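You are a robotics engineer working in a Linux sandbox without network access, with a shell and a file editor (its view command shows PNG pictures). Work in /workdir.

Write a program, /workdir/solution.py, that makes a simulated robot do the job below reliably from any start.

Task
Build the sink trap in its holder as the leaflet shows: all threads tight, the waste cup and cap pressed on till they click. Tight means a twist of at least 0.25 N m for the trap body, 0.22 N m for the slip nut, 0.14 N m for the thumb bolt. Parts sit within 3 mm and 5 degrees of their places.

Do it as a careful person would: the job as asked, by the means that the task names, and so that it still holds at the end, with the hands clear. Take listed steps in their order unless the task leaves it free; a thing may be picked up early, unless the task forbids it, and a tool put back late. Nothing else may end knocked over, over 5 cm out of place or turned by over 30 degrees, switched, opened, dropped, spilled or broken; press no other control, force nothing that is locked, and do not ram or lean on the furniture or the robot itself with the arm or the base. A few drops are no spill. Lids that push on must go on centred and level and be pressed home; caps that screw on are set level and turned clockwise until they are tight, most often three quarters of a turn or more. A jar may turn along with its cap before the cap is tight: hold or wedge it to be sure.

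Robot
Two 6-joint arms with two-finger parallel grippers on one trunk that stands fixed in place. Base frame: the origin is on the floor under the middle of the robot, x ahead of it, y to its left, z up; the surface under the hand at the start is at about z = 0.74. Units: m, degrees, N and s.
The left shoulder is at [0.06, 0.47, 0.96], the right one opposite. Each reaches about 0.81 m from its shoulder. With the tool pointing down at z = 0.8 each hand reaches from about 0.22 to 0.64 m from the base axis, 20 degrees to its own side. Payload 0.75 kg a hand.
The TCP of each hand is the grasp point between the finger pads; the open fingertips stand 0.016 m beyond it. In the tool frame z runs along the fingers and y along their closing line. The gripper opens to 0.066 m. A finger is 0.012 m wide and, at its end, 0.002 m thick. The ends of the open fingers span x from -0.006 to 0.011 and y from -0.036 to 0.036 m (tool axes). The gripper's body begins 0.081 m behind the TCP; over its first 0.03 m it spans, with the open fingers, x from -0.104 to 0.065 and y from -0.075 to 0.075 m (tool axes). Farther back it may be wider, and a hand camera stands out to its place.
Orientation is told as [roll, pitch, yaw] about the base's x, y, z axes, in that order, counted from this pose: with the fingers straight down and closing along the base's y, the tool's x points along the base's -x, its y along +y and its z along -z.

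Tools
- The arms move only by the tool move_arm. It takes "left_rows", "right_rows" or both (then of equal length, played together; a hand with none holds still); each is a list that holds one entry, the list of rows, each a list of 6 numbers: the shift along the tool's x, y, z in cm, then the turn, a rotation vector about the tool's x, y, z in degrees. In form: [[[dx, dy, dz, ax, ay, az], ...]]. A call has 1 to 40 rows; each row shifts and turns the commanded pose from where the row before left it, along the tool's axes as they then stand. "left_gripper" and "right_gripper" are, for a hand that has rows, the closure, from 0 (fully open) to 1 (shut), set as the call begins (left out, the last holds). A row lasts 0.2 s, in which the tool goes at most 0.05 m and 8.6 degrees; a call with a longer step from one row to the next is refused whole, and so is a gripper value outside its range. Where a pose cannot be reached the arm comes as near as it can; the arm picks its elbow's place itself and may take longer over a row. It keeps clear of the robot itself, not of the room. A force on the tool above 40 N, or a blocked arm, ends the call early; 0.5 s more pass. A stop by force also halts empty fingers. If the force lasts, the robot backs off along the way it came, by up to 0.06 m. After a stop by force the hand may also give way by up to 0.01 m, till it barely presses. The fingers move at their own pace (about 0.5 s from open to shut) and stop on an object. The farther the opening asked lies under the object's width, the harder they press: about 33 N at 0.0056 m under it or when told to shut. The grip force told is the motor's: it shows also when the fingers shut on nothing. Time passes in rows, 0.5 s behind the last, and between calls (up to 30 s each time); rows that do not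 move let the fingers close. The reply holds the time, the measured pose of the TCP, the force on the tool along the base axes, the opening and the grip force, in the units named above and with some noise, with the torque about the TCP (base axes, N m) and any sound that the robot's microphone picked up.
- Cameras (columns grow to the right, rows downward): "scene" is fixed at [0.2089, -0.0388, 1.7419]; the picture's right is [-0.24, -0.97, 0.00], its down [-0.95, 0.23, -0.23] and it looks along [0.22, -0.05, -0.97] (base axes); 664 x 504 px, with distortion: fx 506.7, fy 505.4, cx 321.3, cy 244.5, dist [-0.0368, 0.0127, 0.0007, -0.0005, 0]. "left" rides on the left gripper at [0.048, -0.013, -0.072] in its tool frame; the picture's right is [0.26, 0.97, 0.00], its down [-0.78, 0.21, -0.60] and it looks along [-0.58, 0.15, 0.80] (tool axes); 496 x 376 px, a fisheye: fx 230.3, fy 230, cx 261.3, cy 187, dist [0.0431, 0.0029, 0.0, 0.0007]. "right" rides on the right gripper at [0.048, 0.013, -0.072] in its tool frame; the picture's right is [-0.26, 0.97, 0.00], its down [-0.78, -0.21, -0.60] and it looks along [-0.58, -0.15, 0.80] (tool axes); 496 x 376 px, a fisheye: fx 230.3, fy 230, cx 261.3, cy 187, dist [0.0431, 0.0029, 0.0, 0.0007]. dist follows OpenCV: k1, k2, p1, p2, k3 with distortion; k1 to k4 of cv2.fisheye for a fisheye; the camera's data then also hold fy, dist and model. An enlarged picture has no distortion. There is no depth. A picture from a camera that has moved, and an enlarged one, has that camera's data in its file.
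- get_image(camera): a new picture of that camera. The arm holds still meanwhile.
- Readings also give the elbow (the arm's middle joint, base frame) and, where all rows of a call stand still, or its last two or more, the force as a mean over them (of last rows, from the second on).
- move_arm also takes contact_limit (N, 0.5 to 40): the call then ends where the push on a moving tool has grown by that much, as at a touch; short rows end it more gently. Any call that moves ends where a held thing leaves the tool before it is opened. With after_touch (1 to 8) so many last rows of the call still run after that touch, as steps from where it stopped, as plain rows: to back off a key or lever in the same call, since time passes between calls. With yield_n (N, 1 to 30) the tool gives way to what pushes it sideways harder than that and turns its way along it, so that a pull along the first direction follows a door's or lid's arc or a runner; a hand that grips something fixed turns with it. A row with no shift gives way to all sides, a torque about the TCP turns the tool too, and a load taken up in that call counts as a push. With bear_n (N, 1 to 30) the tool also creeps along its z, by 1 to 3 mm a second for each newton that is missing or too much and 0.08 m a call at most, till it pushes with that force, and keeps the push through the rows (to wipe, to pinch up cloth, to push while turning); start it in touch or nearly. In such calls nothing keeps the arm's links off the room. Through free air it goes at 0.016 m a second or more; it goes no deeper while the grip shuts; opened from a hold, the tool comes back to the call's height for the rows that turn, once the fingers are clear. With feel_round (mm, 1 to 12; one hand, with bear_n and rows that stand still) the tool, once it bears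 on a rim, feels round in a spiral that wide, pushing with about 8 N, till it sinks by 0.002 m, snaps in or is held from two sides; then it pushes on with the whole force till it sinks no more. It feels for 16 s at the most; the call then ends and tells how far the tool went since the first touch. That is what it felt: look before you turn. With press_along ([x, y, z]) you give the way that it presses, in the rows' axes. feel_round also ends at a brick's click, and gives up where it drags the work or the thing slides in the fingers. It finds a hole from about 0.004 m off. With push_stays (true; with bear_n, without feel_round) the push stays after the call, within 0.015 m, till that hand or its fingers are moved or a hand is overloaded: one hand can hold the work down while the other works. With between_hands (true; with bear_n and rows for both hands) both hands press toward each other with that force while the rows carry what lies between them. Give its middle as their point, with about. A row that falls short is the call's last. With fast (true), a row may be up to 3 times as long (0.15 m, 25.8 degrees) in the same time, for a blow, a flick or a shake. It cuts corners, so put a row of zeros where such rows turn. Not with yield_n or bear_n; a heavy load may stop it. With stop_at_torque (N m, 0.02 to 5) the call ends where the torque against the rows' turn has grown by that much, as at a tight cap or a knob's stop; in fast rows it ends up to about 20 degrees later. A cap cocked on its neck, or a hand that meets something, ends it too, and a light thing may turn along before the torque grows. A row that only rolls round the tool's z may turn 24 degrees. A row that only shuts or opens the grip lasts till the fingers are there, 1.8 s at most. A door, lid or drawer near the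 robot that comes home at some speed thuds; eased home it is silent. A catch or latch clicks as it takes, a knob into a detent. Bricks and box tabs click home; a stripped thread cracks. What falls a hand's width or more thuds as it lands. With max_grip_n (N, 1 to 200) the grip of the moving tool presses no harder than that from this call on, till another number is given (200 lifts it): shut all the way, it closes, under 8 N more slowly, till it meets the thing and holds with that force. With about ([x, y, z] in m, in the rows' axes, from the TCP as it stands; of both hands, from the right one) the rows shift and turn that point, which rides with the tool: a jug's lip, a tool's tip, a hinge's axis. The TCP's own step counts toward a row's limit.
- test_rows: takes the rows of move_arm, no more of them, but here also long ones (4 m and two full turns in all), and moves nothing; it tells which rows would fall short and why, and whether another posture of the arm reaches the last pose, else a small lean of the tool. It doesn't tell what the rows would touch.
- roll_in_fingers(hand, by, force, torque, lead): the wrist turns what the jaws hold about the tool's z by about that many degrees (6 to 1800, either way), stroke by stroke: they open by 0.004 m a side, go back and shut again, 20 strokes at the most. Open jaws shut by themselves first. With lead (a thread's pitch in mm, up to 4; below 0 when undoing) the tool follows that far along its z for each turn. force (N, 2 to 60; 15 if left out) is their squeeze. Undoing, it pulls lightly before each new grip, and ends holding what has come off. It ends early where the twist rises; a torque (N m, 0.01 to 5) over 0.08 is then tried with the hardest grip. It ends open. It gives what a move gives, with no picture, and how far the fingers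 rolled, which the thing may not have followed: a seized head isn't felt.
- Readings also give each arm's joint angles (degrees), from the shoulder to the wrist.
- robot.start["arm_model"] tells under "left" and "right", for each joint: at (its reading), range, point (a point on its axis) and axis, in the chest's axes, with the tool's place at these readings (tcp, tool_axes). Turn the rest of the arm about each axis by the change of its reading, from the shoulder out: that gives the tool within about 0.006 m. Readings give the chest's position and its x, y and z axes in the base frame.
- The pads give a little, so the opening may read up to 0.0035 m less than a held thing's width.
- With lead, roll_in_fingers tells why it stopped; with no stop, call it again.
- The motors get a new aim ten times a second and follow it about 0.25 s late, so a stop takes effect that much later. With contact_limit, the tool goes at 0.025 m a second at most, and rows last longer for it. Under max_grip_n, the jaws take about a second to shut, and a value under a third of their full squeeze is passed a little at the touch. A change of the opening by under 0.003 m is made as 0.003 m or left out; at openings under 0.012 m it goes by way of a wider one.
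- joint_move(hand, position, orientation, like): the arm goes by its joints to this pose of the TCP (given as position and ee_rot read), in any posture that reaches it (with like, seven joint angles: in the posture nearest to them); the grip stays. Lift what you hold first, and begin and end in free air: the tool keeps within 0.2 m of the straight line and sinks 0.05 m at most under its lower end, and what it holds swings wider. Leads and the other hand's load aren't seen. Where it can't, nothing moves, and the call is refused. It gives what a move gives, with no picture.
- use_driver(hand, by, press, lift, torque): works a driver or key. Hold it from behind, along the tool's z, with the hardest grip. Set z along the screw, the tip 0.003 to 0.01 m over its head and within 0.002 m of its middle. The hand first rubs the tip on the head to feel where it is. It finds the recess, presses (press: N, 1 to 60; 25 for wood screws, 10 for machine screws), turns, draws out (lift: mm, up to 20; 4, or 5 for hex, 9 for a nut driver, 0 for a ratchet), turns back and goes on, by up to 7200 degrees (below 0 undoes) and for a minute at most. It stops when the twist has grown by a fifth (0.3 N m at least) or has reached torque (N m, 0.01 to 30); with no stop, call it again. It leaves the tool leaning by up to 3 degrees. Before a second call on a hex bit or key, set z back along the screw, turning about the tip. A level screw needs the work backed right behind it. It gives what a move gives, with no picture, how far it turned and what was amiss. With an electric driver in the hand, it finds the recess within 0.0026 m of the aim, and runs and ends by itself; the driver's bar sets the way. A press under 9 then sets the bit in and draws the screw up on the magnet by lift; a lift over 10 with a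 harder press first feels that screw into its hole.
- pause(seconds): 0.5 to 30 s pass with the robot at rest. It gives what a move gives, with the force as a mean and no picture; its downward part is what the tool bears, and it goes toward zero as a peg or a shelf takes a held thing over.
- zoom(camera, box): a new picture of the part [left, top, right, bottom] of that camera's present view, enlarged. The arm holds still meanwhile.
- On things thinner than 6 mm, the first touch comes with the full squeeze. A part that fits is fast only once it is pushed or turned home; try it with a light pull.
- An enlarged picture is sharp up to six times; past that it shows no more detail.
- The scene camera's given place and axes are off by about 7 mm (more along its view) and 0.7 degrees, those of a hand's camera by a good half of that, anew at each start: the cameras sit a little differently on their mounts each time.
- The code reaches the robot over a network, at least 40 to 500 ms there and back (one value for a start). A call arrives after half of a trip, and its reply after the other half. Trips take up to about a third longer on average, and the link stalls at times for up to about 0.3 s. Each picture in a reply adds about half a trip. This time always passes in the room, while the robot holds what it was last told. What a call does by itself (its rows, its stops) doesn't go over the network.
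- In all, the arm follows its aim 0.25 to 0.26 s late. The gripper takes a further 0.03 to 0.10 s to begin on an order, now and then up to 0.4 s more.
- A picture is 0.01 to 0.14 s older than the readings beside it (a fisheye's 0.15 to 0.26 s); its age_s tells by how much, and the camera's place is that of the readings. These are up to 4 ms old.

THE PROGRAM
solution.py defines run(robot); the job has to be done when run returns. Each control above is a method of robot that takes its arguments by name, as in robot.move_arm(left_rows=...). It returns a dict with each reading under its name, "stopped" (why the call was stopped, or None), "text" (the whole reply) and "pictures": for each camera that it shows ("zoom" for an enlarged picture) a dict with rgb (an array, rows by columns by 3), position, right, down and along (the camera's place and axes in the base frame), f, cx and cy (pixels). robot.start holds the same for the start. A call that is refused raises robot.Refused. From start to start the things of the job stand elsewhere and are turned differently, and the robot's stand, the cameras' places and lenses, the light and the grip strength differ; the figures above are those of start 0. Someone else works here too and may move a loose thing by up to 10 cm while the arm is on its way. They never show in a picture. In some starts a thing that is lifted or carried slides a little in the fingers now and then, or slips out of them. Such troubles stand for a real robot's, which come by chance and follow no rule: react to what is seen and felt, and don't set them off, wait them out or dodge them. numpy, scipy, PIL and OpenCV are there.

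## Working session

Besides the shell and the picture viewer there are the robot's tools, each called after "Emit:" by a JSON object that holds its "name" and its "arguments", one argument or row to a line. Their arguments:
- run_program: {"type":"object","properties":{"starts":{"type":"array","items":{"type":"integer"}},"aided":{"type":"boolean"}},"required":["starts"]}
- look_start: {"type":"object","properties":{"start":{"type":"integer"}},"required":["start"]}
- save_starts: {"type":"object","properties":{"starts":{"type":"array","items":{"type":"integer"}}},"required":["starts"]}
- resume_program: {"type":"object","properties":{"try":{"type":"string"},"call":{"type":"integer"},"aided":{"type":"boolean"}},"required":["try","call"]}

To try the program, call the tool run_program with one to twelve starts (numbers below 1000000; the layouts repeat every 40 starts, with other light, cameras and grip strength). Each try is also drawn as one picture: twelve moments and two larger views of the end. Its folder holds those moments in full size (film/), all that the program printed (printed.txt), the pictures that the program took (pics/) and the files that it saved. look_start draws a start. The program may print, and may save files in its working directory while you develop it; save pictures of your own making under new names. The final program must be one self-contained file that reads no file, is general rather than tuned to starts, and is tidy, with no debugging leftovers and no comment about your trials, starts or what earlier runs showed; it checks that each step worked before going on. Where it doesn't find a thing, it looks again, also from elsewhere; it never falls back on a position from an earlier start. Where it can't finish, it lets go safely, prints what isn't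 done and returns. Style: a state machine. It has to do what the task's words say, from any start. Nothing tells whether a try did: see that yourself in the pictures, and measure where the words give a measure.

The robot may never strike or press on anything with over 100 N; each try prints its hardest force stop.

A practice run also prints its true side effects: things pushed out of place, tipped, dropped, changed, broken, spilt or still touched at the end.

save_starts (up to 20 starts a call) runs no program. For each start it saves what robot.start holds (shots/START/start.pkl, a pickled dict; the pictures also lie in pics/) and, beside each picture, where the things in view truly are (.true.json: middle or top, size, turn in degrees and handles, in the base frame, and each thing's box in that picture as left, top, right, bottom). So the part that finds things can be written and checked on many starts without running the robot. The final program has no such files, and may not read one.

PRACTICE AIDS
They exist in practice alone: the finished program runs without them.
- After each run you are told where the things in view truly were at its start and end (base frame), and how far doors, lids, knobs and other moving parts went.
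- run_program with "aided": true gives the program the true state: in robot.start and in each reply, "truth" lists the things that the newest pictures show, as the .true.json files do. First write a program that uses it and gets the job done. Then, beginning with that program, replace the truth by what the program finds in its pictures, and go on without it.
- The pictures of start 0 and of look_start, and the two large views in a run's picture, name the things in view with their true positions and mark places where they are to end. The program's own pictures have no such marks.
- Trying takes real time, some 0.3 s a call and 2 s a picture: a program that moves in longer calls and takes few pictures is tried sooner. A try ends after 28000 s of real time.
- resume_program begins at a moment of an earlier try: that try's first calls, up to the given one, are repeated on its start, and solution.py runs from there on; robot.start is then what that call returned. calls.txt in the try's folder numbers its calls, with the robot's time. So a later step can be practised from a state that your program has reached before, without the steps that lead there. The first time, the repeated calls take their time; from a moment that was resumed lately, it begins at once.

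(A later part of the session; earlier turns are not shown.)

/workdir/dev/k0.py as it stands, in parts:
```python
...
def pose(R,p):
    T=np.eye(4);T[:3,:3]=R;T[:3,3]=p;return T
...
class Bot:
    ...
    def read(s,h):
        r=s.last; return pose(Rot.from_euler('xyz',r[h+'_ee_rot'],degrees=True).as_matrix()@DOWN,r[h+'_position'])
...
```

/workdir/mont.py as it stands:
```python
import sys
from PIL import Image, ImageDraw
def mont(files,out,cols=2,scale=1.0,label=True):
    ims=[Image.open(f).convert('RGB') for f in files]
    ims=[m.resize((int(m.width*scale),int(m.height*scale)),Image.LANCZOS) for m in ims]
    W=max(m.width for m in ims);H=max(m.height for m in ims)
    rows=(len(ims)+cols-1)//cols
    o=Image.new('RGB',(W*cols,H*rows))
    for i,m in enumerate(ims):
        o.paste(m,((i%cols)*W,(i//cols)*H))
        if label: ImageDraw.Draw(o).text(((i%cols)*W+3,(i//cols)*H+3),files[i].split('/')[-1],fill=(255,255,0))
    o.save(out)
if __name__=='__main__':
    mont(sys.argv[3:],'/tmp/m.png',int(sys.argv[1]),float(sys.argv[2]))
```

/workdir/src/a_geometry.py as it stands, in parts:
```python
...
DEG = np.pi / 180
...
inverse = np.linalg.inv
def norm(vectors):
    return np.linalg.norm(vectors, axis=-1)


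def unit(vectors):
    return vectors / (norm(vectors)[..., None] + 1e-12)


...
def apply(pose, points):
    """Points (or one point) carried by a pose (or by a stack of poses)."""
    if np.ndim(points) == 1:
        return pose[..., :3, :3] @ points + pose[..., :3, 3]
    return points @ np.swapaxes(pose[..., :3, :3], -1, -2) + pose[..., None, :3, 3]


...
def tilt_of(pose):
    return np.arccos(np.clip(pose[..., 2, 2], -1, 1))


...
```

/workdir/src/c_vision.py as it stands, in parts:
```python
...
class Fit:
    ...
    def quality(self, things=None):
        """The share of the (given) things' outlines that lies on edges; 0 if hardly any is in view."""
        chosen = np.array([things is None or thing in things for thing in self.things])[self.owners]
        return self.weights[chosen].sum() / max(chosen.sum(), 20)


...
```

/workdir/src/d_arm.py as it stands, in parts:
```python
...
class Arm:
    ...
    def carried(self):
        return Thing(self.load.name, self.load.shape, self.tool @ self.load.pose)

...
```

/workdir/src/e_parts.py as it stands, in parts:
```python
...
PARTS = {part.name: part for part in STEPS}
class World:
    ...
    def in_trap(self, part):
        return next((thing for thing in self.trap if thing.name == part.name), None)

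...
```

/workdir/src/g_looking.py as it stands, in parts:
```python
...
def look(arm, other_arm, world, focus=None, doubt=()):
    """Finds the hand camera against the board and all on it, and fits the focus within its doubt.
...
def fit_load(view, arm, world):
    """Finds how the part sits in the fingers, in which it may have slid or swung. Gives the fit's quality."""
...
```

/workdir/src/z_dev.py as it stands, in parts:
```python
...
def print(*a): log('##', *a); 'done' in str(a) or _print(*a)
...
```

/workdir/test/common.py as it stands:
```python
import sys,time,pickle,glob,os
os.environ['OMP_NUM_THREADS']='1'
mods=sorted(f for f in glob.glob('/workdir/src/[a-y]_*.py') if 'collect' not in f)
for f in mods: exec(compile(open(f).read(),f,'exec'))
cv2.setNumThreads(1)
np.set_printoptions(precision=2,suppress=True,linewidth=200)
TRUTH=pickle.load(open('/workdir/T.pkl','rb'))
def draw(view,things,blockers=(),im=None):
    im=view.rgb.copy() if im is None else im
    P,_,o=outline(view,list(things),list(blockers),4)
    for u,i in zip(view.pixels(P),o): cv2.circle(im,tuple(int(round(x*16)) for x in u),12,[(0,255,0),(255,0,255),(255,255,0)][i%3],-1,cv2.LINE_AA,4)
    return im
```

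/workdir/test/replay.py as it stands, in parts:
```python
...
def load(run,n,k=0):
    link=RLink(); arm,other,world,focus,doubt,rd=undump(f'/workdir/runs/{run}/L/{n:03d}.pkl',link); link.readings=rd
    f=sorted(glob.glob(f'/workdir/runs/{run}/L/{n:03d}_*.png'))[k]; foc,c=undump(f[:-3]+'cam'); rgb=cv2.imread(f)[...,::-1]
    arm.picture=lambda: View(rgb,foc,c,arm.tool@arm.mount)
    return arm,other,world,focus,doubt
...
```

```bash
cd /workdir; f=runs/033_start26/out.txt; m=$(grep -n "^insert \[thumb bolt\]" $f | head -1 | cut -d: -f1); sed -n "$((m-3)),$((m+40))p" $f | cut -c1-150; echo ...; sed -n "$m,\$p" $f | grep -E "^[a-z#]|pick|sweep|travel" | cut -c1-150 | head -50
```

```text
    squeeze#533 w18.4 gf33.3
    glide#534 z48.8 [ 0.8  0.4 -2.8] 0.5° F[-1.1  1.  -1.4]
   load q0.82 w18.4 [-0.9 -0.5  0.8] [-0.6  0.3 -0.4] err[-0.4 -0.3  0.3] tilt 90/90
insert [thumb bolt] call 535 t957.5 real 1772 cpu 72
    travel#537 l 3 to[-47.  32.  63.  30.  43. -48.] off[-0.1 -0.4  0.3  0.  -0.1  0.2]
  look93 l q0.64 st0.60 d0.5° [ 1.4  0.5  0.6]  0.7s
   load q0.84 w18.4 [ 0.1  0.2  0. ] [ 0.4 -0.4 -1.9] err[-2.   0.2  1.7] tilt 1/2
    glide#539 z249.5 [-0.9  0.2  0.3] 0.1° F[-2.2  1.3 -1.1]
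  look94 l q0.68 st0.64 d0.1° [ 0.1 -0.3  0.9]  0.4s
   load q0.79 w18.4 [-0.1 -0.9  0.5] [-0.1  0.2  0.1] err[-2.6 -0.2  1.5] tilt 1/1
    glide#541 z242.7 [-1.2  0.7  1.6] 0.1° F[ 0.3  0.2 -0.6]
    glide#542 z239.6 [-0.7  0.9 -1.5] 0.4° F[-2.   2.5 -2. ]
    glide#543 z240.4 [-0.1  0.5 -0.8] 0.2° F[-0.9  0.3 -0.8]
  look95 l q0.68 st0.64 d0.1° [ 0.1 -0.1  0.2]  0.3s
   load q0.82 w18.4 [ 0.3  1.3 -0.5] [ 0.4 -0.3 -0.4] err[-2.5 -0.1  1.7] tilt 1/0
    glide#545 z239.5 [-0.3  0.8 -1.7] 0.2° F[-0.5  1.4 -2.1]
    glide#546 z241.0 [ 0.  -0.6 -0.2] 0.3° F[ 0.5 -0.7 -1.9]
    glide#547 z240.2 [-0.5  1.3 -1. ] 0.4° F[-1.6  2.8 -1.5]
    glide#548 z241.4 [ 0.2  0.3  0.2] 0.3° F[ 3.6 -3.   0. ]
    glide#549 z238.9 [ 0.5 -0.6  6.7] 0.8° F[ 0.5 -0.3  3. ]
    glide#550 z237.0 [ 0.4 -0.7  4.7] 0.6° F[ 0.7 -0.6  2.6]
    glide#551 z237.0 [ 0.5 -0.4  4.8] 0.6° F[ 0.5 -1.5  2.8]
    glide#552 z239.8 [-1.3 -0.2 -1.4] 0.4° F[-1.2  1.4 -1.4]
    glide#553 z240.4 [-0.2  0.5 -0.8] 0.3° F[-1.8  0.9 -0.6]
    glide#554 z241.9 [ 0.2 -0.2  0.7] 0.2° F[ 0.6 -0.3 -0.5]
  look96 l q0.70 st0.67 d0.2° [ 0.1 -0.1 -0.6]  0.3s
   load q0.80 w18.4 [-0.1  1.9 -0.3] [ 0.7 -0.3 -2. ] err[-4.2  0.1  3. ] tilt 2/2
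    glide#556 z238.9 [ 1.   0.1 -1.9] 0.2° F[ 3.3 -4.   0. ]
    glide#557 z238.9 [-0.5 -1.3 -1.9] 0.3° F[ 2.7 -2.5 -0.8]
    glide#558 z241.0 [-0.3  0.   0.2] 0.2° F[ 2.5 -1.2 -0.2]
  look97 l q0.68 st0.65 d0.1° [-0.   0.3  0.1]  0.2s
   load q0.81 w18.4 [ 0.1  0.   0.1] [ 0. -0. -0.] err[-4.1  0.4  1.7] tilt 0/4
    glide#560 z242.2 [ 0.   0.8  1.5] 0.4° F[ 0.7 -1.6 -0.4]
    glide#561 z242.2 [ 0.3  0.4  1.6] 0.4° F[ 3.1 -3.6  0.6]
    glide#562 z240.7 [-0.2  0.9  0.1] 0.4° F[-0.2  1.3 -1.7]
    glide#563 z240.4 [-0.6 -0.2 -0.2] 0.2° F[ 1.1 -0.9 -1. ]
    glide#564 z236.5 [ 0.2 -0.5  4.8] 0.5° F[ 0.8  0.5  2.6]
    glide#565 z236.4 [ 0.4 -0.7  4.7] 0.6° F[ 0.1  0.2  3.3]
    glide#566 z236.3 [ 0.3 -0.5  4.6] 0.7° F[ 0.1 -1.1  1.2]
    glide#567 z237.7 [-1.8  0.  -3. ] 0.4° F[-0.5  1.9 -1.4]
    glide#568 z239.1 [-0.3  0.9 -1.6] 0.3° F[ 0.4 -1.3 -1. ]
    glide#569 z240.0 [-0.3 -0.3 -0.7] 0.2° F[ 3.3 -4.  -0.3]
  look98 l q0.68 st0.64 d0.1° [ 0.2 -0.1  0.3]  0.2s
   load q0.77 w18.4 [ 0.2  0.4 -0.4] [ 0.1 -0.1  0.1] err[-3.7  0.3  1.8] tilt 0/4
...
insert [thumb bolt] call 535 t957.5 real 1772 cpu 72
    travel#537 l 3 to[-47.  32.  63.  30.  43. -48.] off[-0.1 -0.4  0.3  0.  -0.1  0.2]
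## thumb bolt: it does not go in
recover [thumb bolt] call 601 t1053.9 real 1914 cpu 77
survey [thumb bolt] call 602 t1056.3 real 1917 cpu 77
    travel#603 l 1 to[  9.  -9. 106.  -2.  73.  10.] off[ 0.4 -0.7 -0.  -1.1 -0.1  1.3]
plan [thumb bolt] call 614 t1061.5 real 1931 cpu 79
insert [thumb bolt] call 614 t1061.5 real 1931 cpu 79
    travel#615 l 1 to[-51.  38.  56.  47.  56. -70.] off[-0.2 -0.3  0.3 -0.4  0.2  0.1]
## thumb bolt: it does not go in
recover [thumb bolt] call 670 t1142.2 real 2065 cpu 82
survey [thumb bolt] call 671 t1144.6 real 2068 cpu 82
    travel#672 l 1 to[  9.  -9. 106.  -2.  73.  10.] off[ 0.6 -0.4 -0.3 -0.7 -0.2  1.4]
plan [thumb bolt] call 683 t1150.2 real 2081 cpu 83
stage [thumb bolt] call 683 t1150.2 real 2081 cpu 83
    travel#684 l 1 to[-21.  46.  76. -35.  79. -56.] off[-0.3  0.3 -0.  -0.5 -0.5  1.2]
plan [thumb bolt] call 693 t1169.5 real 2098 cpu 84
  pick left 60 cost 2.1 at [ 411.8  167.   757.6] tilt 90 
take [thumb bolt] call 693 t1169.5 real 2098 cpu 84
    travel#694 l 1 to[-18.  44.  73. -31.  80. -58.] off[ 0.1 -0.2  0.4 -0.2 -0.7  0.6]
insert [thumb bolt] call 705 t1185.8 real 2110 cpu 85
    travel#706 l 3 to[-51.  38.  58.  50.  53. -73.] off[-0.1 -0.4 -0.1  0.2  0.8 -0.9]
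## thumb bolt: the left arm cannot follow its path
recover [thumb bolt] call 754 t1257.1 real 2220 cpu 90
survey [thumb bolt] call 756 t1261.1 real 2222 cpu 90
    travel#757 l 1 to[  9.  -9. 106.  -2.  73.  10.] off[ 0.6 -0.8  0.2 -0.7 -0.4  1.3]
plan [thumb bolt] call 768 t1266.7 real 2233 cpu 91
inspect [thumb bolt] call 768 t1266.7 real 2233 cpu 91
    travel#769 l 1 to[-38.  25.  72.  -9.  42.   5.] off[-0.4 -0.1  0.3 -0.1 -0.6  0.1]
screw [thumb bolt] call 770 t1273.7 real 2239 cpu 92
    travel#771 l 1 to[  9.  -9. 106.  -2.  73.  10.] off[ 0.3 -0.6  0.1 -0.2 -0.2  0.4]
    travel#772 r 1 to[  28.   43.   75.   99.   53. -118.] off[-0.1  0.3 -0.3 -0.  -0.4 -0. ]
  sweep left 52 0 start 355 span 80 cost 5.8
    travel#779 l 1 to[-54.  31.  65.  45.  58. -71.] off[-0.5  0.5 -0.5  0.3  0.5 -0.9]
```

```bash
cd /workdir; cat > /tmp/v.py <<'E'
exec(open('/workdir/test/replay.py').read())
np.set_printoptions(precision=1,sign=' ')
for s,rng in ((4,range(66,79)),(2,range(74,96,1)),(26,range(76,112,2))):
    run=f'033_start{s}'; print(run)
    for n in rng:
        try: arm,other,world,focus,doubt=load(run,n)
        except Exception as e: continue
        cup=world.in_trap(PARTS['waste cup'])
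        if not cup: continue
        fit=look(arm,other,world,focus,doubt)
        if fit.quality([cup])==0: continue
        top=apply(inverse(world.holder.pose),apply(cup.pose,np.array([0,0,.03])))*1e3
        foot=apply(inverse(world.holder.pose),world.trap[0].pose[:3,3])*1e3
        d=apply(cup.pose,np.array([0,0,.03]))-fit.view.eye
        print(n,arm.side[0],f'head{np.degrees(np.arctan2(d[1],d[0])):5.0f} dist{norm(d)*1e3:4.0f} dep{np.degrees(np.arcsin(-unit(d)[2])):3.0f}','top',top,'foot',foot,' '.join(f'{fit.quality([t]):.2f}' for t in fit.things[:2+len(world.trap)]))
E
python3 /tmp/v.py
```

```text
033_start4
66 r head   36 dist 149 dep 32 top [ -1.   -0.4 202.4] foot [-0.3  0.  10.1] 0.88 0.81 0.83 0.87 0.76 0.64 0.02 0.81 0.82
69 r head   34 dist 133 dep 45 top [ -1.3  -0.6 204.6] foot [ 0.   0.2  9.8] 0.87 0.80 0.71 0.82 0.73 0.30 0.07 0.60 0.68
70 r head   35 dist 121 dep 38 top [ -1.3  -0.4 204.4] foot [-0.   0.1  9.8] 0.87 0.81 0.78 0.84 0.76 0.52 0.05 0.56 0.71
71 r head   34 dist 116 dep 35 top [ -1.6  -0.6 204.7] foot [-0.1  0.1  9.9] 0.86 0.80 0.80 0.83 0.74 0.53 0.03 0.52 0.68
72 r head   34 dist 118 dep 34 top [ -0.    0.2 205.5] foot [-0.2  0.1 10.2] 0.87 0.82 0.74 0.83 0.77 0.48 0.05 0.77 0.54
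73 r head   35 dist 116 dep 37 top [ -1.5  -0.8 204.8] foot [-0.   0.1 10. ] 0.87 0.81 0.73 0.82 0.78 0.53 0.09 0.59 0.72
74 r head   42 dist 171 dep 44 top [ -2.1  -1.6 204.7] foot [-0.  -0.2  9.9] 0.87 0.83 0.83 0.87 0.80 0.46 0.04 0.60 0.81 0.81
75 r head   27 dist 173 dep 43 top [ -2.8  -1.2 204.8] foot [-0.2 -0.2  9.9] 0.87 0.84 0.83 0.87 0.80 0.47 0.03 0.52 0.81 0.82
76 r head   23 dist 178 dep 41 top [ -3.1  -1.  204.8] foot [-0.2 -0.2  9.9] 0.88 0.85 0.79 0.88 0.81 0.46 0.03 0.62 0.77 0.83
77 l head  -71 dist 169 dep 30 top [ -0.6   0.8 204.4] foot [ 0.4 -1.   9.8] 0.89 0.85 0.79 0.86 0.83 0.77 0.04 0.68 0.86
78 l head  -72 dist 135 dep 29 top [ -0.   -0.1 204.4] foot [ 0.8 -1.3  9.7] 0.89 0.85 0.80 0.81 0.83 0.84 0.04 0.66 0.84
033_start2
74 r head   31 dist 124 dep 36 top [ -0.4   0.3 205.2] foot [-0.2 -0.3 10. ] 0.87 0.85 0.61 0.79 0.73 0.68 0.06 0.81 0.41
75 r head   32 dist 114 dep 30 top [   0.2    0.7  204.9] foot [-0.2 -0.2  9.9] 0.86 0.78 0.66 0.82 0.69 0.70 0.04 0.80 0.41
76 r head   32 dist 110 dep 27 top [   0.2    0.9  205.2] foot [-0.4 -0.2 10. ] 0.87 0.81 0.69 0.83 0.69 0.68 0.04 0.80 0.53
77 r head   32 dist 108 dep 29 top [   0.2    0.7  205.1] foot [-0.5 -0.2 10. ] 0.87 0.79 0.66 0.84 0.67 0.75 0.04 0.79 0.31
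78 r head   40 dist 161 dep 38 top [ -2.   -2.  204.8] foot [-0.4  0.  10. ] 0.86 0.80 0.81 0.82 0.72 0.49 0.03 0.54 0.76 0.79
81 r head   32 dist 121 dep 38 top [ -0.   -0.3 205. ] foot [-0.6  0.  10. ] 0.87 0.88 0.59 0.85 0.77 0.62 0.04 0.80 0.41 0.69
82 r head   33 dist 112 dep 33 top [ -0.2  -0.3 205.2] foot [-0.6 -0.1 10. ] 0.87 0.82 0.68 0.84 0.76 0.65 0.04 0.78 0.39 0.73
83 r head   34 dist 108 dep 29 top [ -0.2  -0.3 205.2] foot [-0.6 -0.  10. ] 0.83 0.85 0.63 0.86 0.74 0.63 0.06 0.81 0.33 0.76
84 r head   37 dist 160 dep 29 top [ -0.6  -0.5 205.1] foot [-0.4 -0.2 10. ] 0.88 0.79 0.78 0.85 0.67 0.56 0.00 0.75 0.34 0.77 0.71
87 r head   63 dist 117 dep 39 top [ -0.2  -0.2 205.2] foot [-0.5  0.  10.1] 0.87 0.39 0.00 0.00 0.79 0.58 0.08 0.72 0.17 0.86 0.68
88 r head   64 dist 109 dep 32 top [ -0.2  -0.6 205.1] foot [-0.4  0.1 10. ] 0.86 0.71 0.00 0.00 0.80 0.56 0.04 0.76 0.22 0.71 0.55
89 r head   62 dist 106 dep 27 top [ -0.3  -1.  205.2] foot [-0.1  0.3 10. ] 0.86 0.52 0.00 0.00 0.81 0.63 0.12 0.75 0.28 0.56 0.54
90 r head   63 dist 106 dep 26 top [ -0.2  -0.8 205.2] foot [-0.   0.4 10. ] 0.87 0.43 0.00 0.00 0.80 0.65 0.08 0.76 0.30 0.53 0.51
91 r head   30 dist 119 dep 33 top [ -0.6   0.9 205.1] foot [  0.2   0.3  10. ] 0.85 0.31 0.00 0.00 0.80 0.70 0.12 0.78 0.15 0.73 0.59 0.73
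92 l head  -84 dist 146 dep 36 top [   0.4    0.8  205.2] foot [  0.2   0.1  10. ] 0.86 0.83 0.84 0.77 0.80 0.38 0.00 0.78 0.31 0.85 0.80 0.68
93 l head  -85 dist 115 dep 42 top [   0.5    1.   205.1] foot [ 0.2 -0.1 10. ] 0.87 0.84 0.84 0.80 0.78 0.31 0.03 0.70 0.26 0.87 0.84 0.64
94 r head   80 dist 159 dep 28 top [  0.5  -0.5 205.6] foot [  0.1   0.6  10.3] 0.85 0.84 0.79 0.83 0.72 0.67 0.04 0.76 0.30 0.76 0.68 0.66
95 r head   79 dist 128 dep 26 top [  0.4  -1.  205.9] foot [  0.3   0.9  10.3] 0.86 0.88 0.61 0.51 0.73 0.60 0.00 0.80 0.27 0.70 0.60 0.64
033_start26
76 r head   33 dist 124 dep 32 top [ -0.7   0.8 204.8] foot [ 0.2 -0.4  9.8] 0.86 0.87 0.00 0.00 0.71 0.72 0.08 0.71 0.53
78 r head   33 dist 112 dep 18 top [ -0.    1.  205.2] foot [-0.8 -0.9 10. ] 0.87 0.88 0.04 0.22 0.75 0.74 0.02 0.76 0.55
80 r head   40 dist 162 dep 26 top [ -1.6  -0.3 205.5] foot [ 0.1 -0.1 10.2] 0.87 0.71 0.73 0.79 0.70 0.79 0.00 0.82 0.51 0.63
84 r head   33 dist 112 dep 32 top [ -0.8  -0.8 205.3] foot [ 0.2 -0.2 10. ] 0.87 0.86 0.00 0.04 0.79 0.69 0.12 0.82 0.43 0.50
86 r head   35 dist 162 dep 29 top [ -0.3  -0.1 205.2] foot [ 0.5 -0.1 10. ] 0.88 0.77 0.74 0.81 0.73 0.79 0.00 0.82 0.58 0.84 0.69
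88 r head   83 dist 359 dep-20 top [ -0.2   0.2 204.9] foot [ 0.4 -0.2 10. ] 0.88 0.79 0.81 0.61 0.77 0.57 0.00 0.84 0.49 0.38 0.18
94 l head  -11 dist 113 dep 33 top [ -0.2  -0.1 205.2] foot [ 0.2 -0.3 10. ] 0.88 0.89 0.00 0.00 0.81 0.71 0.11 0.84 0.35 0.85 0.59
96 l head  -10 dist 107 dep 29 top [  0.3  -0.5 205.4] foot [ 0.3 -0.1 10.1] 0.89 0.90 0.00 0.00 0.78 0.76 0.12 0.86 0.35 0.69 0.74
98 l head  -10 dist 104 dep 27 top [  0.4  -0.7 205.2] foot [ 0.5 -0.  10. ] 0.88 0.90 0.00 0.00 0.76 0.74 0.09 0.85 0.33 0.58 0.75
100 l head  -10 dist 105 dep 25 top [  0.4  -0.8 205.3] foot [ 0.5 -0.2 10.1] 0.88 0.90 0.00 0.00 0.77 0.77 0.08 0.84 0.38 0.69 0.75
102 l head  -11 dist 106 dep 25 top [  0.7  -0.8 205.2] foot [ 0.7 -0.1 10. ] 0.88 0.89 0.00 0.00 0.80 0.80 0.08 0.85 0.34 0.71 0.76
104 l head    5 dist 120 dep 36 top [  0.3  -0.8 205.1] foot [  0.4   0.1  10. ] 0.88 0.85 0.00 0.00 0.83 0.75 0.13 0.80 0.25 0.74 0.83
106 l head    5 dist 106 dep 25 top [  0.5  -0.3 205.2] foot [  0.6   0.3  10. ] 0.88 0.89 0.00 0.00 0.80 0.82 0.08 0.82 0.35 0.70 0.78
108 l head    5 dist 106 dep 27 top [  0.6  -0.5 205.1] foot [ 0.7  0.3  9.9] 0.88 0.89 0.00 0.00 0.81 0.74 0.08 0.80 0.36 0.67 0.82
110 l head    5 dist 107 dep 26 top [  0.9  -0.5 205.3] foot [  0.7   0.3  10.1] 0.88 0.89 0.00 0.00 0.80 0.74 0.09 0.81 0.34 0.68 0.83
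```

```bash
cd /workdir; cat > /tmp/v.py <<'E'
exec(open('/workdir/test/replay.py').read())
np.set_printoptions(precision=1,sign=' ')
for s,rng in ((4,range(69,79)),(2,range(74,96,2)),(26,(76,78,80,84,86,94,96,98)),(7,range(75,88)),(0,(78,79,80,86))):
    run=f'033_start{s}'; print(run)
    for n in rng:
        try: arm,other,world,focus,doubt=load(run,n)
        except Exception as e: continue
        cup=world.in_trap(PARTS['waste cup'])
        if not cup: continue
        world.levels['waste cup']=.1715
        fit=look(arm,other,world,focus,doubt)
        if fit.quality([cup])==0: continue
        top=apply(inverse(world.holder.pose),apply(cup.pose,np.array([0,0,.038])))*1e3
        d=apply(cup.pose,np.array([0,0,.03]))-fit.view.eye
        ex=''
        if arm.load: fit_load(fit.view,arm,world); ex=f'load {apply(inverse(cup.pose),arm.carried().pose[:3,3])*1e3}'
        if focus: ex=f'{focus.name[-8:]} {apply(inverse(cup.pose),focus.pose[:3,3])*1e3} tilt {tilt_of(focus.pose)/DEG:.1f} rel {tilt_of(inverse(cup.pose)@focus.pose)/DEG:.1f}'
        print(n,arm.side[0],f'head{np.degrees(np.arctan2(d[1],d[0])):4.0f} dist{norm(d)*1e3:4.0f}','top',top,' '.join(f'{fit.quality([t]):.2f}' for t in world.trap[5:]),ex)
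E
python3 /tmp/v.py
```

```text
033_start4
69 r head  34 dist 135 top [ -0.4  -0.3 209.8] 0.80 0.72 load [-1.1 -1.  68.3]
70 r head  35 dist 123 top [ -0.    0.  209.9] 0.81 0.78 load [-0.5 -2.5 49.9]
71 r head  34 dist 119 top [   0.1    0.3  209.8] 0.79 0.75 load [-1.3 -2.8 42.2]
72 r head  34 dist 120 top [ -0.1   0.1 210. ] 0.76 0.76 load [-0.6 -2.2 44.1]
73 r head  35 dist 119 top [ -0.    0.1 210. ] 0.80 0.79 load [ 0.4 -0.7 45.3]
74 r head  42 dist 174 top [ -1.1  -0.7 209.9] 0.78 0.82 0.85 ing ring [-1.2 -0.  38.9] tilt 2.8 rel 2.5
75 r head  27 dist 176 top [ -1.4  -0.4 209.8] 0.75 0.82 0.84 ing ring [-1.   0.1 39. ] tilt 3.6 rel 3.2
76 r head  23 dist 181 top [ -1.4  -0.2 209.9] 0.78 0.79 0.78 ing ring [-0.1  0.8 36.3] tilt 8.6 rel 8.2
77 l head -72 dist 171 top [  0.1  -0.8 209.8] 0.84 0.88 ing ring [-0.9 -1.1 39.7] tilt 3.3 rel 3.2
78 l head -73 dist 137 top [  0.1  -1.3 209.9] 0.82 0.86 ing ring [-1.4 -0.9 40.1] tilt 3.3 rel 3.2
033_start2
74 r head  31 dist 126 top [ -0.5   0.1 209.7] 0.80 0.58 load [-2.1 -0.9 73.1]
76 r head  32 dist 111 top [ -0.1   0.3 210. ] 0.81 0.71 load [-1.4 -1.7 43.6]
78 r head  40 dist 164 top [ -0.5  -0.7 209.8] 0.79 0.79 0.83 ing ring [  0.3   0.6  37. ] tilt 0.5 rel 0.7
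82 r head  33 dist 114 top [ -0.3  -0.5 209.7] 0.79 0.57 0.71 load [-0.9  0.3 52.4]
84 r head  37 dist 161 top [ -0.5  -0.4 209.7] 0.74 0.79 0.70 0.72 strainer [-0.   0.1 27.8] tilt 0.4 rel 0.3
88 r head  64 dist 110 top [ -0.2  -0.9 209.7] 0.71 0.80 0.69 0.57 load [  0.4   1.1  43.2]
90 r head  63 dist 107 top [ -0.   -0.7 209.8] 0.73 0.73 0.57 0.59 load [ 0.2 -1.2 34.9]
92 l head -84 dist 148 top [   0.5    0.8  209.7] 0.79 0.82 0.86 0.79 0.71 
94 r head  80 dist 159 top [  0.4  -0.5 213.6] 0.76 0.30 0.76 0.68 0.66 
033_start26
76 r head  33 dist 123 top [ -0.5  -0.4 209.8] 0.82 0.75 load [ 0.2 -1.1 70.7]
78 r head  33 dist 111 top [ -1.2  -0.3 210.4] 0.76 0.77 load [-0.6 -1.5 42.4]
80 r head  40 dist 163 top [ -1.2  -0.6 210. ] 0.82 0.78 0.73 ing ring [-0.8  1.1 39.6] tilt 3.1 rel 3.2
84 r head  33 dist 114 top [ -1.   -1.  209.9] 0.81 0.68 0.49 load [ 0.6 -0.6 51.9]
86 r head  35 dist 163 top [ -0.5  -0.4 209.7] 0.81 0.80 0.83 0.71 strainer [-0.3 -0.  29.1] tilt 2.6 rel 2.6
94 l head -11 dist 115 top [ -0.6  -0.1 209.8] 0.83 0.82 0.84 0.59 load [-3.8 -1.3 44.6]
96 l head -10 dist 109 top [ -0.1  -0.3 210. ] 0.85 0.81 0.71 0.74 load [-1.5 -1.2 35.9]
98 l head -10 dist 106 top [  0.1  -0.4 209.8] 0.84 0.81 0.64 0.71 load [ 1.6 -0.1 35.1]
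033_start7
75 r head  92 dist 121 top [ -0.3   0.4 209.5] 0.83 0.77 load [  2.7   0.3  52.6]
76 r head  92 dist 119 top [ -0.5   0.4 209.6] 0.79 0.78 load [ 2.1 -0.  51.6]
77 r head  93 dist 115 top [ -0.5   0.4 209.7] 0.75 0.83 load [  2.9   1.2  43.6]
78 r head 101 dist 171 top [ -0.9  -0.3 209.6] 0.83 0.84 0.75 ing ring [ 1.2 -0.7 36.7] tilt 1.2 rel 0.8
83 r head  76 dist 142 top [ -0.6  -2.9 209.7] 0.57 0.65 0.77 load [-2.4  0.4 73.3]
84 r head  75 dist 128 top [ -0.1  -1.7 210. ] 0.63 0.70 0.41 load [ 2.  -0.2 53.1]
85 r head  75 dist 122 top [ -0.1  -0.9 209.4] 0.66 0.64 0.41 load [  2.    0.7  45.3]
86 r head  77 dist 171 top [ -0.2  -0.8 209.7] 0.77 0.76 0.58 0.82 strainer [-0.1 -0.4 29.8] tilt 3.6 rel 3.6
87 r head   7 dist 182 top [ -0.3  -1.3 209.6] 0.79 0.78 0.70 0.85 strainer [-0.6 -0.5 29.8] tilt 4.2 rel 3.9
033_start0
78 r head  78 dist 113 top [ -0.6   0.2 209.6] 0.72 0.74 load [ 0.3 -0.5 45.6]
79 r head  74 dist 171 top [ -0.4  -0.4 209.8] 0.73 0.74 0.71 ing ring [-0.3  1.5 38.1] tilt 2.5 rel 2.4
80 r head  20 dist 179 top [ -1.4   0.7 209.9] 0.75 0.68 0.71 ing ring [  0.7   2.3  38. ] tilt 4.4 rel 4.7
86 r head  -8 dist 173 top [ -1.5   0.4 209.7] 0.75 0.73 0.81 0.80 strainer [ 0.6 -0.2 27.2] tilt 0.1 rel 0.2
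```

```bash
cd /workdir; sed -n '/^take \[trap body\]/,$p' runs/033_start14/out.txt | head -50 | cut -c1-160; python3 mont.py 2 1 runs/033_start14/L/d16*.jpg runs/033_start14/L/d17.jpg runs/033_start14/L/d18.jpg
```

```text
take [trap body] call 75 t127.4 real 332 cpu 20
    travel#76 r 1 to[ -9.  -9. 106.   2.  73. -10.] off[ 0.1 -0.5  0.6 -0.1 -0.4 -0. ]
    travel#77 l 1 to[ -9.  53.  71. -70.  60.  -4.] off[ 0.1  0.2 -0.2  0.1 -0.  -0.1]
  look15 l q0.80 st0.85 d0.5° [ 2.6 -1.5  0.4] focus0.73 [ 0.7 -1.6 -2.2] 7° err[-0.9 -0.8 -0.3] tilt 88/90 0.9s
    glide#79 z45.7 [-0.2  0.7 -0.7] 0.4° F[-3.5  1.1  0.4]
  look16 l q0.78 st0.83 d0.1° [ 0.5 -0.1  0. ] focus0.71 [-0.1  0.4  0.1] 1° err[-0.8 -0.5  0.3] tilt 87/90 0.4s
    glide#81 z38.4 [ 0.5  0.6  1.1] 0.3° F[-4.3  0.6  1. ]
    glide#82 z29.9 [-1.  -0.   0.4] 0.2° F[ 0.8  0.3 -0.3]
    glide#83 z29.9 [-0.5  0.3  0.4] 0.1° F[-3.4  1.7  0.1]
    squeeze#84 w38.0 gf31.9
    glide#85 z64.9 [-1.4  1.5 -7.2] 0.7° F[ 4.9 -1.5 -2.5]
   load q0.71 w38.0 [-2.   2.3 -0.9] [ 1.5 -0.5 -1.1] err[-1.5 -1.4  1.3] tilt 89/90
stage [trap body] call 86 t153.5 real 384 cpu 21
    travel#87 l 3 to[ -43.   47.   79.   65.   71. -127.] off[ 0.1 -0.1  0.1 -0.5 -0.1  0.2]
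  look17 FAILED
## trap body: the left hand's camera does not see what it should
recover [trap body] call 88 t161.8 real 402 cpu 22
    glide#89 z101.4 [-1.   0.4 -3.7] 0.5° F[-0.5  0.6 -1.2]
survey [trap body] call 89 t163.8 real 405 cpu 22
    travel#90 l 1 to[  9.  -9. 106.  -2.  73.  10.] off[ 0.   0.  -0.1  0.1  0.   0.2]
    trap body MISSING
    dip tube err[-0.6 -0.3 -0. ] tilt 90/90
    red washer err[-1.5 -2.8  7.6] tilt 25/0
    slip nut err[ 0.1 -0.  -0.1] tilt 0/0
    waste cup err[-0.1 -0.1  0.9] tilt 1/0
    upper sealing ring err[-0.1 -0.   0.3] tilt 0/0
    waste strainer err[ 0.1  0.1  0.5] tilt 0/0
    thumb bolt err[ 0.1  0.2 -0.4] tilt 90/89
    waste cap err[-0.1  0.6  0.4] tilt 16/16
plan [trap body] call 101 t171.9 real 448 cpu 25
    travel#102 l 1 to[-43.  43.  67. -41.  34.  51.] off[-0.1 -0.1  0.3  0.3  0.4 -0.1]
  look18 l q0.86 st0.90 d0.3° [-0.6  0.5  0.1]  0.3s
stage [trap body] call 103 t181.6 real 466 cpu 25
    travel#105 l 2 to[ -43.   47.   79.   65.   71. -127.] off[ 0.  -0.1  0.2 -0.1 -0.2  0. ]
  look19 FAILED
## trap body: the left hand's camera does not see what it should
recover [trap body] call 106 t191.8 real 493 cpu 26
    glide#107 z100.6 [-0.5  0.4 -4.3] 0.3° F[ 0.2 -0.4 -1.8]
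survey [trap body] call 107 t193.8 real 497 cpu 26
    travel#108 l 1 to[  9.  -9. 106.  -2.  73.  10.] off[-0.   0.2 -0.4 -0.   0.   0. ]
    trap body MISSING
    dip tube err[-0.6 -0.3 -0. ] tilt 90/90
    red washer err[-1.5 -2.8  7.6] tilt 25/0
    slip nut err[ 0.1 -0.  -0.1] tilt 0/0
    waste cup err[-0.1 -0.1  0.9] tilt 1/0
    upper sealing ring err[-0.1 -0.   0.3] tilt 0/0
    waste strainer err[ 0.1  0.1  0.5] tilt 0/0
    thumb bolt err[ 0.1  0.2 -0.4] tilt 90/89
    waste cap err[-0.1  0.6  0.4] tilt 16/16
plan [trap body] call 119 t201.6 real 546 cpu 29
```

View /tmp/m.png

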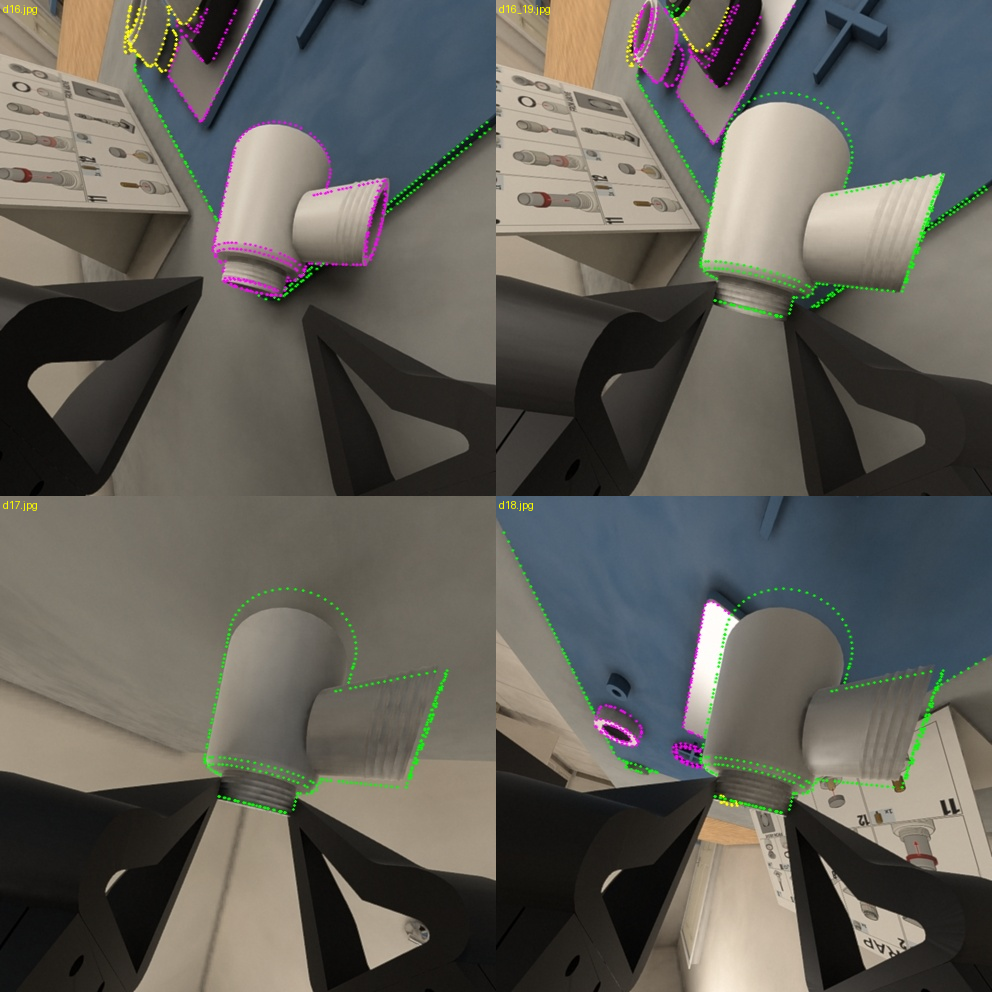

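```bash
cd /workdir; for f in runs/033_*/out.txt; do grep -A3 "^inspect \[dip" $f | grep -E "look|sits" | tr '\n' ' ' | sed 's/look[0-9]* . q.*focus//' | cut -c1-170; echo; done; for p in "red washer" "slip nut" "waste cup" "trap body" "waste cap" "sediment cup"; do echo $p; for f in runs/033_*/out.txt; do grep -A2 "^inspect \[$p" $f | grep -E "look|sits" | sed 's/look[0-9]* . q.*focus//' | paste - - | cut -c1-150; done; done
```

```text
  0.74 [-2.9 -0.4 -0.5] 4° err[-1.1  0.2  0. ] tilt 3/0 0.4s   sits True [-2.6 -0.4 90.6] level 91.0 tilt 3.7 


  0.81 [-1.9  2.  -0.1] 5° err[-0.  -1.6  0.2] tilt 3/0 0.6s   sits True [-1.8  1.7 90.8] level 91.0 tilt 3.8 

  0.78 [-1.8  1.1  0.7] 3° err[ 0.   0.1  1.1] tilt 2/0 0.3s   sits True [-1.3  1.2 91.6] level 91.0 tilt 2.6 

  0.85 [-0.8  0.8  0.6] 2° err[-0.7 -0.2  1.2] tilt 1/0 0.3s   sits True [-0.7  0.7 91.7] level 91.0 tilt 1.8 

  0.75 [-0.7  0.4  0.3] 2° err[ 0.5  0.1  0.7] tilt 1/0 0.2s   sits True [-0.6  0.4 91.3] level 91.0 tilt 1.4 

red washer
  0.73 [ 0.6  0.4 -0.8] 1° err[ 1.5 -0.1 -0.1] tilt 0/0 0.3s	  sits True [   0.3    0.5  125.6] level 126.0 tilt 0.5
  0.74 [-0.1  0.5 -0.3] 1° err[ 0.9  0.3  0.3] tilt 0/0 0.3s	  sits True [   0.     0.5  125.3] level 126.0 tilt 0.2
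  0.84 [-0.4 -0.3  0.5] 1° err[-0.3 -0.8  1.4] tilt 1/0 0.5s	  sits True [  0.3  -0.3 126.4] level 126.0 tilt 0.4
  0.76 [ 0.4  0.3  0.4] 1° err[-0.2 -1.1  1.2] tilt 0/0 0.3s	  sits True [   0.2    0.3  126.4] level 126.0 tilt 0.2
  0.84 [ 0.7  0.3 -0.6] 1° err[ 0.4 -3.3  0.5] tilt 0/0 0.5s	  sits True [   0.3    0.1  125.9] level 126.0 tilt 0.2
slip nut
  0.78 [ 0.3 -1.6 -0.3] 3° err[-0.7 -0.3  0.8] tilt 0/0 0.4s	  sits True [ -0.2  -0.1 125. ] level 124.8 tilt 0.5
  0.77 [ 0.2  0.1 -0. ] 8° err[-0.3  0.5  0.7] tilt 0/0 0.3s	  sits True [  0.5  -0.4 117.7] level 117.3 tilt 0.5
  0.84 [ 0.  -0.4 -0.6] 1° err[-0.1  0.8  0.4] tilt 0/0 0.3s	  sits True [ -0.6  -0.1 124. ] level 124.8 tilt 0.6
  0.85 [-0.8 -0.   0.2] 1° err[-0.2  0.9  0.6] tilt 0/0 0.5s	  sits True [ -0.2   0.1 117.2] level 117.1 tilt 0.2
  0.84 [ 0.1 -0.2 -0.5] 1° err[ 0.4 -1.   0.6] tilt 0/0 0.5s	  sits True [ -0.1  -0.  124.4] level 124.8 tilt 0.3
  0.83 [ 0.6 -0.1 -0.5] 1° err[ 0.6 -0.5  0.3] tilt 1/0 0.5s	  sits True [   0.4    0.1  116.9] level 117.3 tilt 0.2
  0.78 [ 0.   0.1 -0.3] 1° err[-1.   0.3  0.9] tilt 0/0 0.5s	  sits True [   0.2    0.1  124.7] level 124.8 tilt 0.4
  0.80 [ 0.3  0.1 -0.1] 5° err[ 0.1 -0.6  0.6] tilt 1/0 0.2s	  sits True [   0.6    0.2  117.6] level 117.1 tilt 0.5
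  0.86 [ 0.1 -1.  -0.3] 1° err[-0.3 -2.1  0.7] tilt 0/0 0.5s	  sits True [ -0.2  -0.1 124.8] level 124.8 tilt 0.1
  0.86 [-0.2  0.7 -0.6] 7° err[-0.5 -1.   0.1] tilt 0/0 0.5s	  sits True [ -0.1  -0.2 117.2] level 117.2 tilt 0.5
waste cup
  0.75 [-1.   0.4 -4.3] 1° err[ 0.6 -0.  -0.8] tilt 0/0 0.4s	  sits True [ -0.3   0.3 170.7] level 175.0 tilt 0.5
  0.79 [-1.1 -0.7 -3.8] 1° err[-0.3  0.3 -0.2] tilt 1/0 0.3s	  sits True [ -0.5  -0.5 171.2] level 175.0 tilt 0.9
  0.84 [-0.8 -0.8 -3.4] 1° err[-0.8 -1.3  0.1] tilt 1/0 0.4s	  sits True [ -1.   -0.6 171.5] level 175.0 tilt 0.9
  0.82 [-0.2  0.5 -3. ] 3° err[-0.4 -0.6  0.9] tilt 1/0 0.4s	  sits True [ -0.4  -0.2 172.1] level 175.0 tilt 1.0
  0.82 [-1.2  0.3 -2.6] 1° err[-0.8 -1.8  0.9] tilt 1/0 0.3s	  sits True [ -0.7   0.1 172.3] level 175.0 tilt 0.7
trap body
  0.67 [ 0.2 -0.5 -1.9] 1° err[ 1.1  0.5 -1. ] tilt 0/0 0.5s	  sits True [  0.1   0.1  64. ] level 65.7 tilt 0.2
  0.67 [-1.5 -0.   2.7] 9° err[-2.1  1.2  2.3] tilt 2/0 0.6s	  sits True [-0.7  0.1 60.7] level 58.0 tilt 1.3
  0.33 [ 0.1  0.3 -1.1] 101° err[ 133.1 -906.4  805.1] tilt 2/0 0.9s	
  0.76 [-0.2  0.8 -0.9] 5° err[ 0.6 -0.9 -0.2] tilt 2/0 0.5s	  sits True [  0.3   0.2  64.9] level 65.7 tilt 2.2
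  0.72 [ 0.2 -0.5  0.1] 11° err[ 0.1 -0.2 -0.5] tilt 2/0 0.5s	  sits True [ 0.7 -0.2 57.9] level 58.0 tilt 2.3
  0.78 [-1.1 -0.1  0.4] 2° err[-0.6  1.5  0.9] tilt 2/0 0.5s	  sits True [-0.6  0.3 66.1] level 65.7 tilt 1.7
  0.79 [-0.4 -0.2  0.1] 5° err[ 1.   1.7  0.1] tilt 0/0 0.4s	  sits True [-0.1  0.2 58.1] level 58.0 tilt 0.6
  0.83 [ 1.2 -1.7 -0.9] 3° err[ 0.4  1.1 -0.3] tilt 2/0 0.5s	  sits True [ 0.7 -1.2 64.9] level 65.7 tilt 1.7
  0.82 [ 0.1 -1.  -0.7] 125° err[ 0.9  0.3 -0.5] tilt 2/0 0.6s	  sits True [ 0.3 -1.  57.3] level 58.0 tilt 2.3
  0.79 [-0.1  0.3 -1.2] 2° err[ 0.8  1.4 -0.3] tilt 2/0 0.4s	  sits True [ 0.5 -0.9 64.7] level 65.7 tilt 1.7
  0.74 [ 0.4  0.3  0.3] 82° err[-15.3 -17.7   0.5] tilt 1/0 0.4s	  sits True [-0.1 -0.3 58.4] level 58.0 tilt 0.7
waste cap
  0.86 [-0.4  0.3 -1.1] 1° err[ 0.4 -1.4 -0.3] tilt 0/0 0.2s	  sits True [ -0.    0.4 224.8] level 226.0 tilt 0.1
sediment cup
  0.75 [-0.9  0.6 -0.5] 10° err[ 0.6 -0.6 -0.5] tilt 2/0 0.5s	  sits True [-1.   0.8  9.5] level 10.0 tilt 1.5
  0.84 [-1.   0.1  0.5] 23° err[-0.3 -0.1  0.5] tilt 1/0 0.3s	  sits True [-1.1  0.1 10.5] level 10.0 tilt 0.6
  0.84 [-0.7  0.6  0.4] 2° err[-0.5 -1.1  0.4] tilt 1/0 0.4s	  sits True [-0.4  0.6 10.4] level 10.0 tilt 1.0
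  0.85 [-0.7  0.2  0.7] 19° err[-0.8 -0.1  0.7] tilt 1/0 0.5s	  sits True [-0.9  0.2 10.7] level 10.0 tilt 0.7
  0.86 [-0.5  0.6  0.4] 14° err[-0.  -0.5  0.4] tilt 0/0 0.3s	  sits True [-0.5  0.7 10.4] level 10.0 tilt 0.4
  0.84 [-1.2 -0.   0.7] 20° err[-0.4 -0.2  0.7] tilt 1/0 0.4s	  sits True [-1.4  0.  10.7] level 10.0 tilt 0.5
```

```bash
cd /workdir; for s in 0 2 4 7 26; do sed -n '/^screw \[slip nut\]/,/slip nut: done/p' runs/033_start$s/out.txt | grep -E "stroke|sweep" | sed -n '1,2p;$p' | cut -c1-140;  sed -n '/^screw \[trap body\]/,/trap body: done/p' runs/033_start$s/out.txt | grep -E "stroke|sweep" | sed -n '1,2p;$p' | cut -c1-140; done; for s in 0 4; do grep -E "^[a-z]+ \[" runs/033_start$s/out.txt | awk '{for(i=1;i<=NF;i++) if($i ~ /^t[0-9]/) t=substr($i,2); if(p) d[p]+=t-pt; p=$1; pt=t} END{for(k in d) printf "%s %d  ", k, d[k]; print ""}'; done
```

```text
  sweep right 28 0 start 100 span 120 cost 3.0
   stroke#390 t734.7 turned 155 Mz 11 11 10 9 2 -2 3 3 4 3 6 9 8 7 12 14 12 14 truth 157.0 0.881
   stroke#428 t844.8 turned 1115 Mz 47 truth -59.0 0.875
  sweep right 28 0 start 100 span 120 cost 3.0
   stroke#211 t406.0 turned 155 Mz 6 8 10 10 10 12 2 3 2 4 12 9 9 12 11 8 13 14 truth 126.0 0.846
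   stroke#269 t533.1 turned 1102 Mz 8 9 9 9 9 7 6 10 2 5 8 11 10 22 45 73 truth -91.0 0.84
  sweep right 44 0 start 85 span 80 cost 5.4
   stroke#381 t686.1 turned 115 Mz 11 17 14 6 11 -1 3 5 9 9 13 14 truth -177.0 0.882
   stroke#459 t857.8 turned 1155 Mz 47 truth -74.0 0.875
  sweep left 44 0 start 350 span 70 cost 6.4
   stroke#148 t256.7 turned 105 Mz 16 15 10 6 7 10 7 12 16 10 truth -177.0 0.847
   stroke#246 t451.0 turned 1120 Mz 14 12 13 32 54 truth -83.0 0.84
  sweep right 36 0 start 95 span 100 cost 4.2
   stroke#339 t649.1 turned 135 Mz 13 14 14 7 9 8 6 7 5 7 13 10 12 10 13 truth 117.0 0.881
   stroke#402 t806.1 turned 1148 Mz 41 63 truth -121.0 0.875
  sweep left 44 0 start 355 span 90 cost 4.9
   stroke#139 t257.0 turned 125 Mz 18 16 14 15 8 10 3 9 9 13 16 13 16 truth 161.0 0.847
   stroke#219 t427.6 turned 1108 Mz 13 13 13 11 8 6 7 7 15 18 45 76 truth -84.0 0.84
  sweep right 28 0 start 120 span 120 cost 3.0
   stroke#355 t657.3 turned 155 Mz 12 14 11 13 8 10 7 9 8 5 5 4 7 3 3 6 9 5 truth 126.0 0.881
   stroke#405 t783.2 turned 1128 Mz 34 69 truth -94.0 0.875
  sweep right 28 0 start 80 span 120 cost 3.0
   stroke#166 t325.8 turned 155 Mz 5 10 7 4 1 4 7 8 8 6 8 10 10 7 12 12 10 11 truth -42.0 0.846
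   stroke#227 t452.2 turned 1115 Mz 10 9 8 5 6 6 6 7 5 7 6 8 10 14 28 40 41 63 truth 100.0 0.84
  sweep left 44 0 start 5 span 90 cost 4.8
   stroke#347 t585.5 turned 125 Mz 12 12 13 10 8 5 6 8 13 12 14 11 19 truth 157.0 0.882
   stroke#420 t742.6 turned 1122 Mz 61 truth -92.0 0.875
  sweep left 44 0 start 5 span 90 cost 4.8
   stroke#134 t214.8 turned 125 Mz 14 11 9 13 6 5 0 8 11 8 17 16 20 truth 161.0 0.847
   stroke#208 t362.7 turned 1094 Mz 14 12 15 8 8 7 5 9 18 50 truth -83.0 0.84
insert 338  survey 22  prepare 3  inspect 6  stage 36  take 364  recover 3  screw 692  plan 31  
insert 270  survey 19  prepare 4  inspect 7  stage 6  take 222  recover 49  screw 417  plan 33  
```

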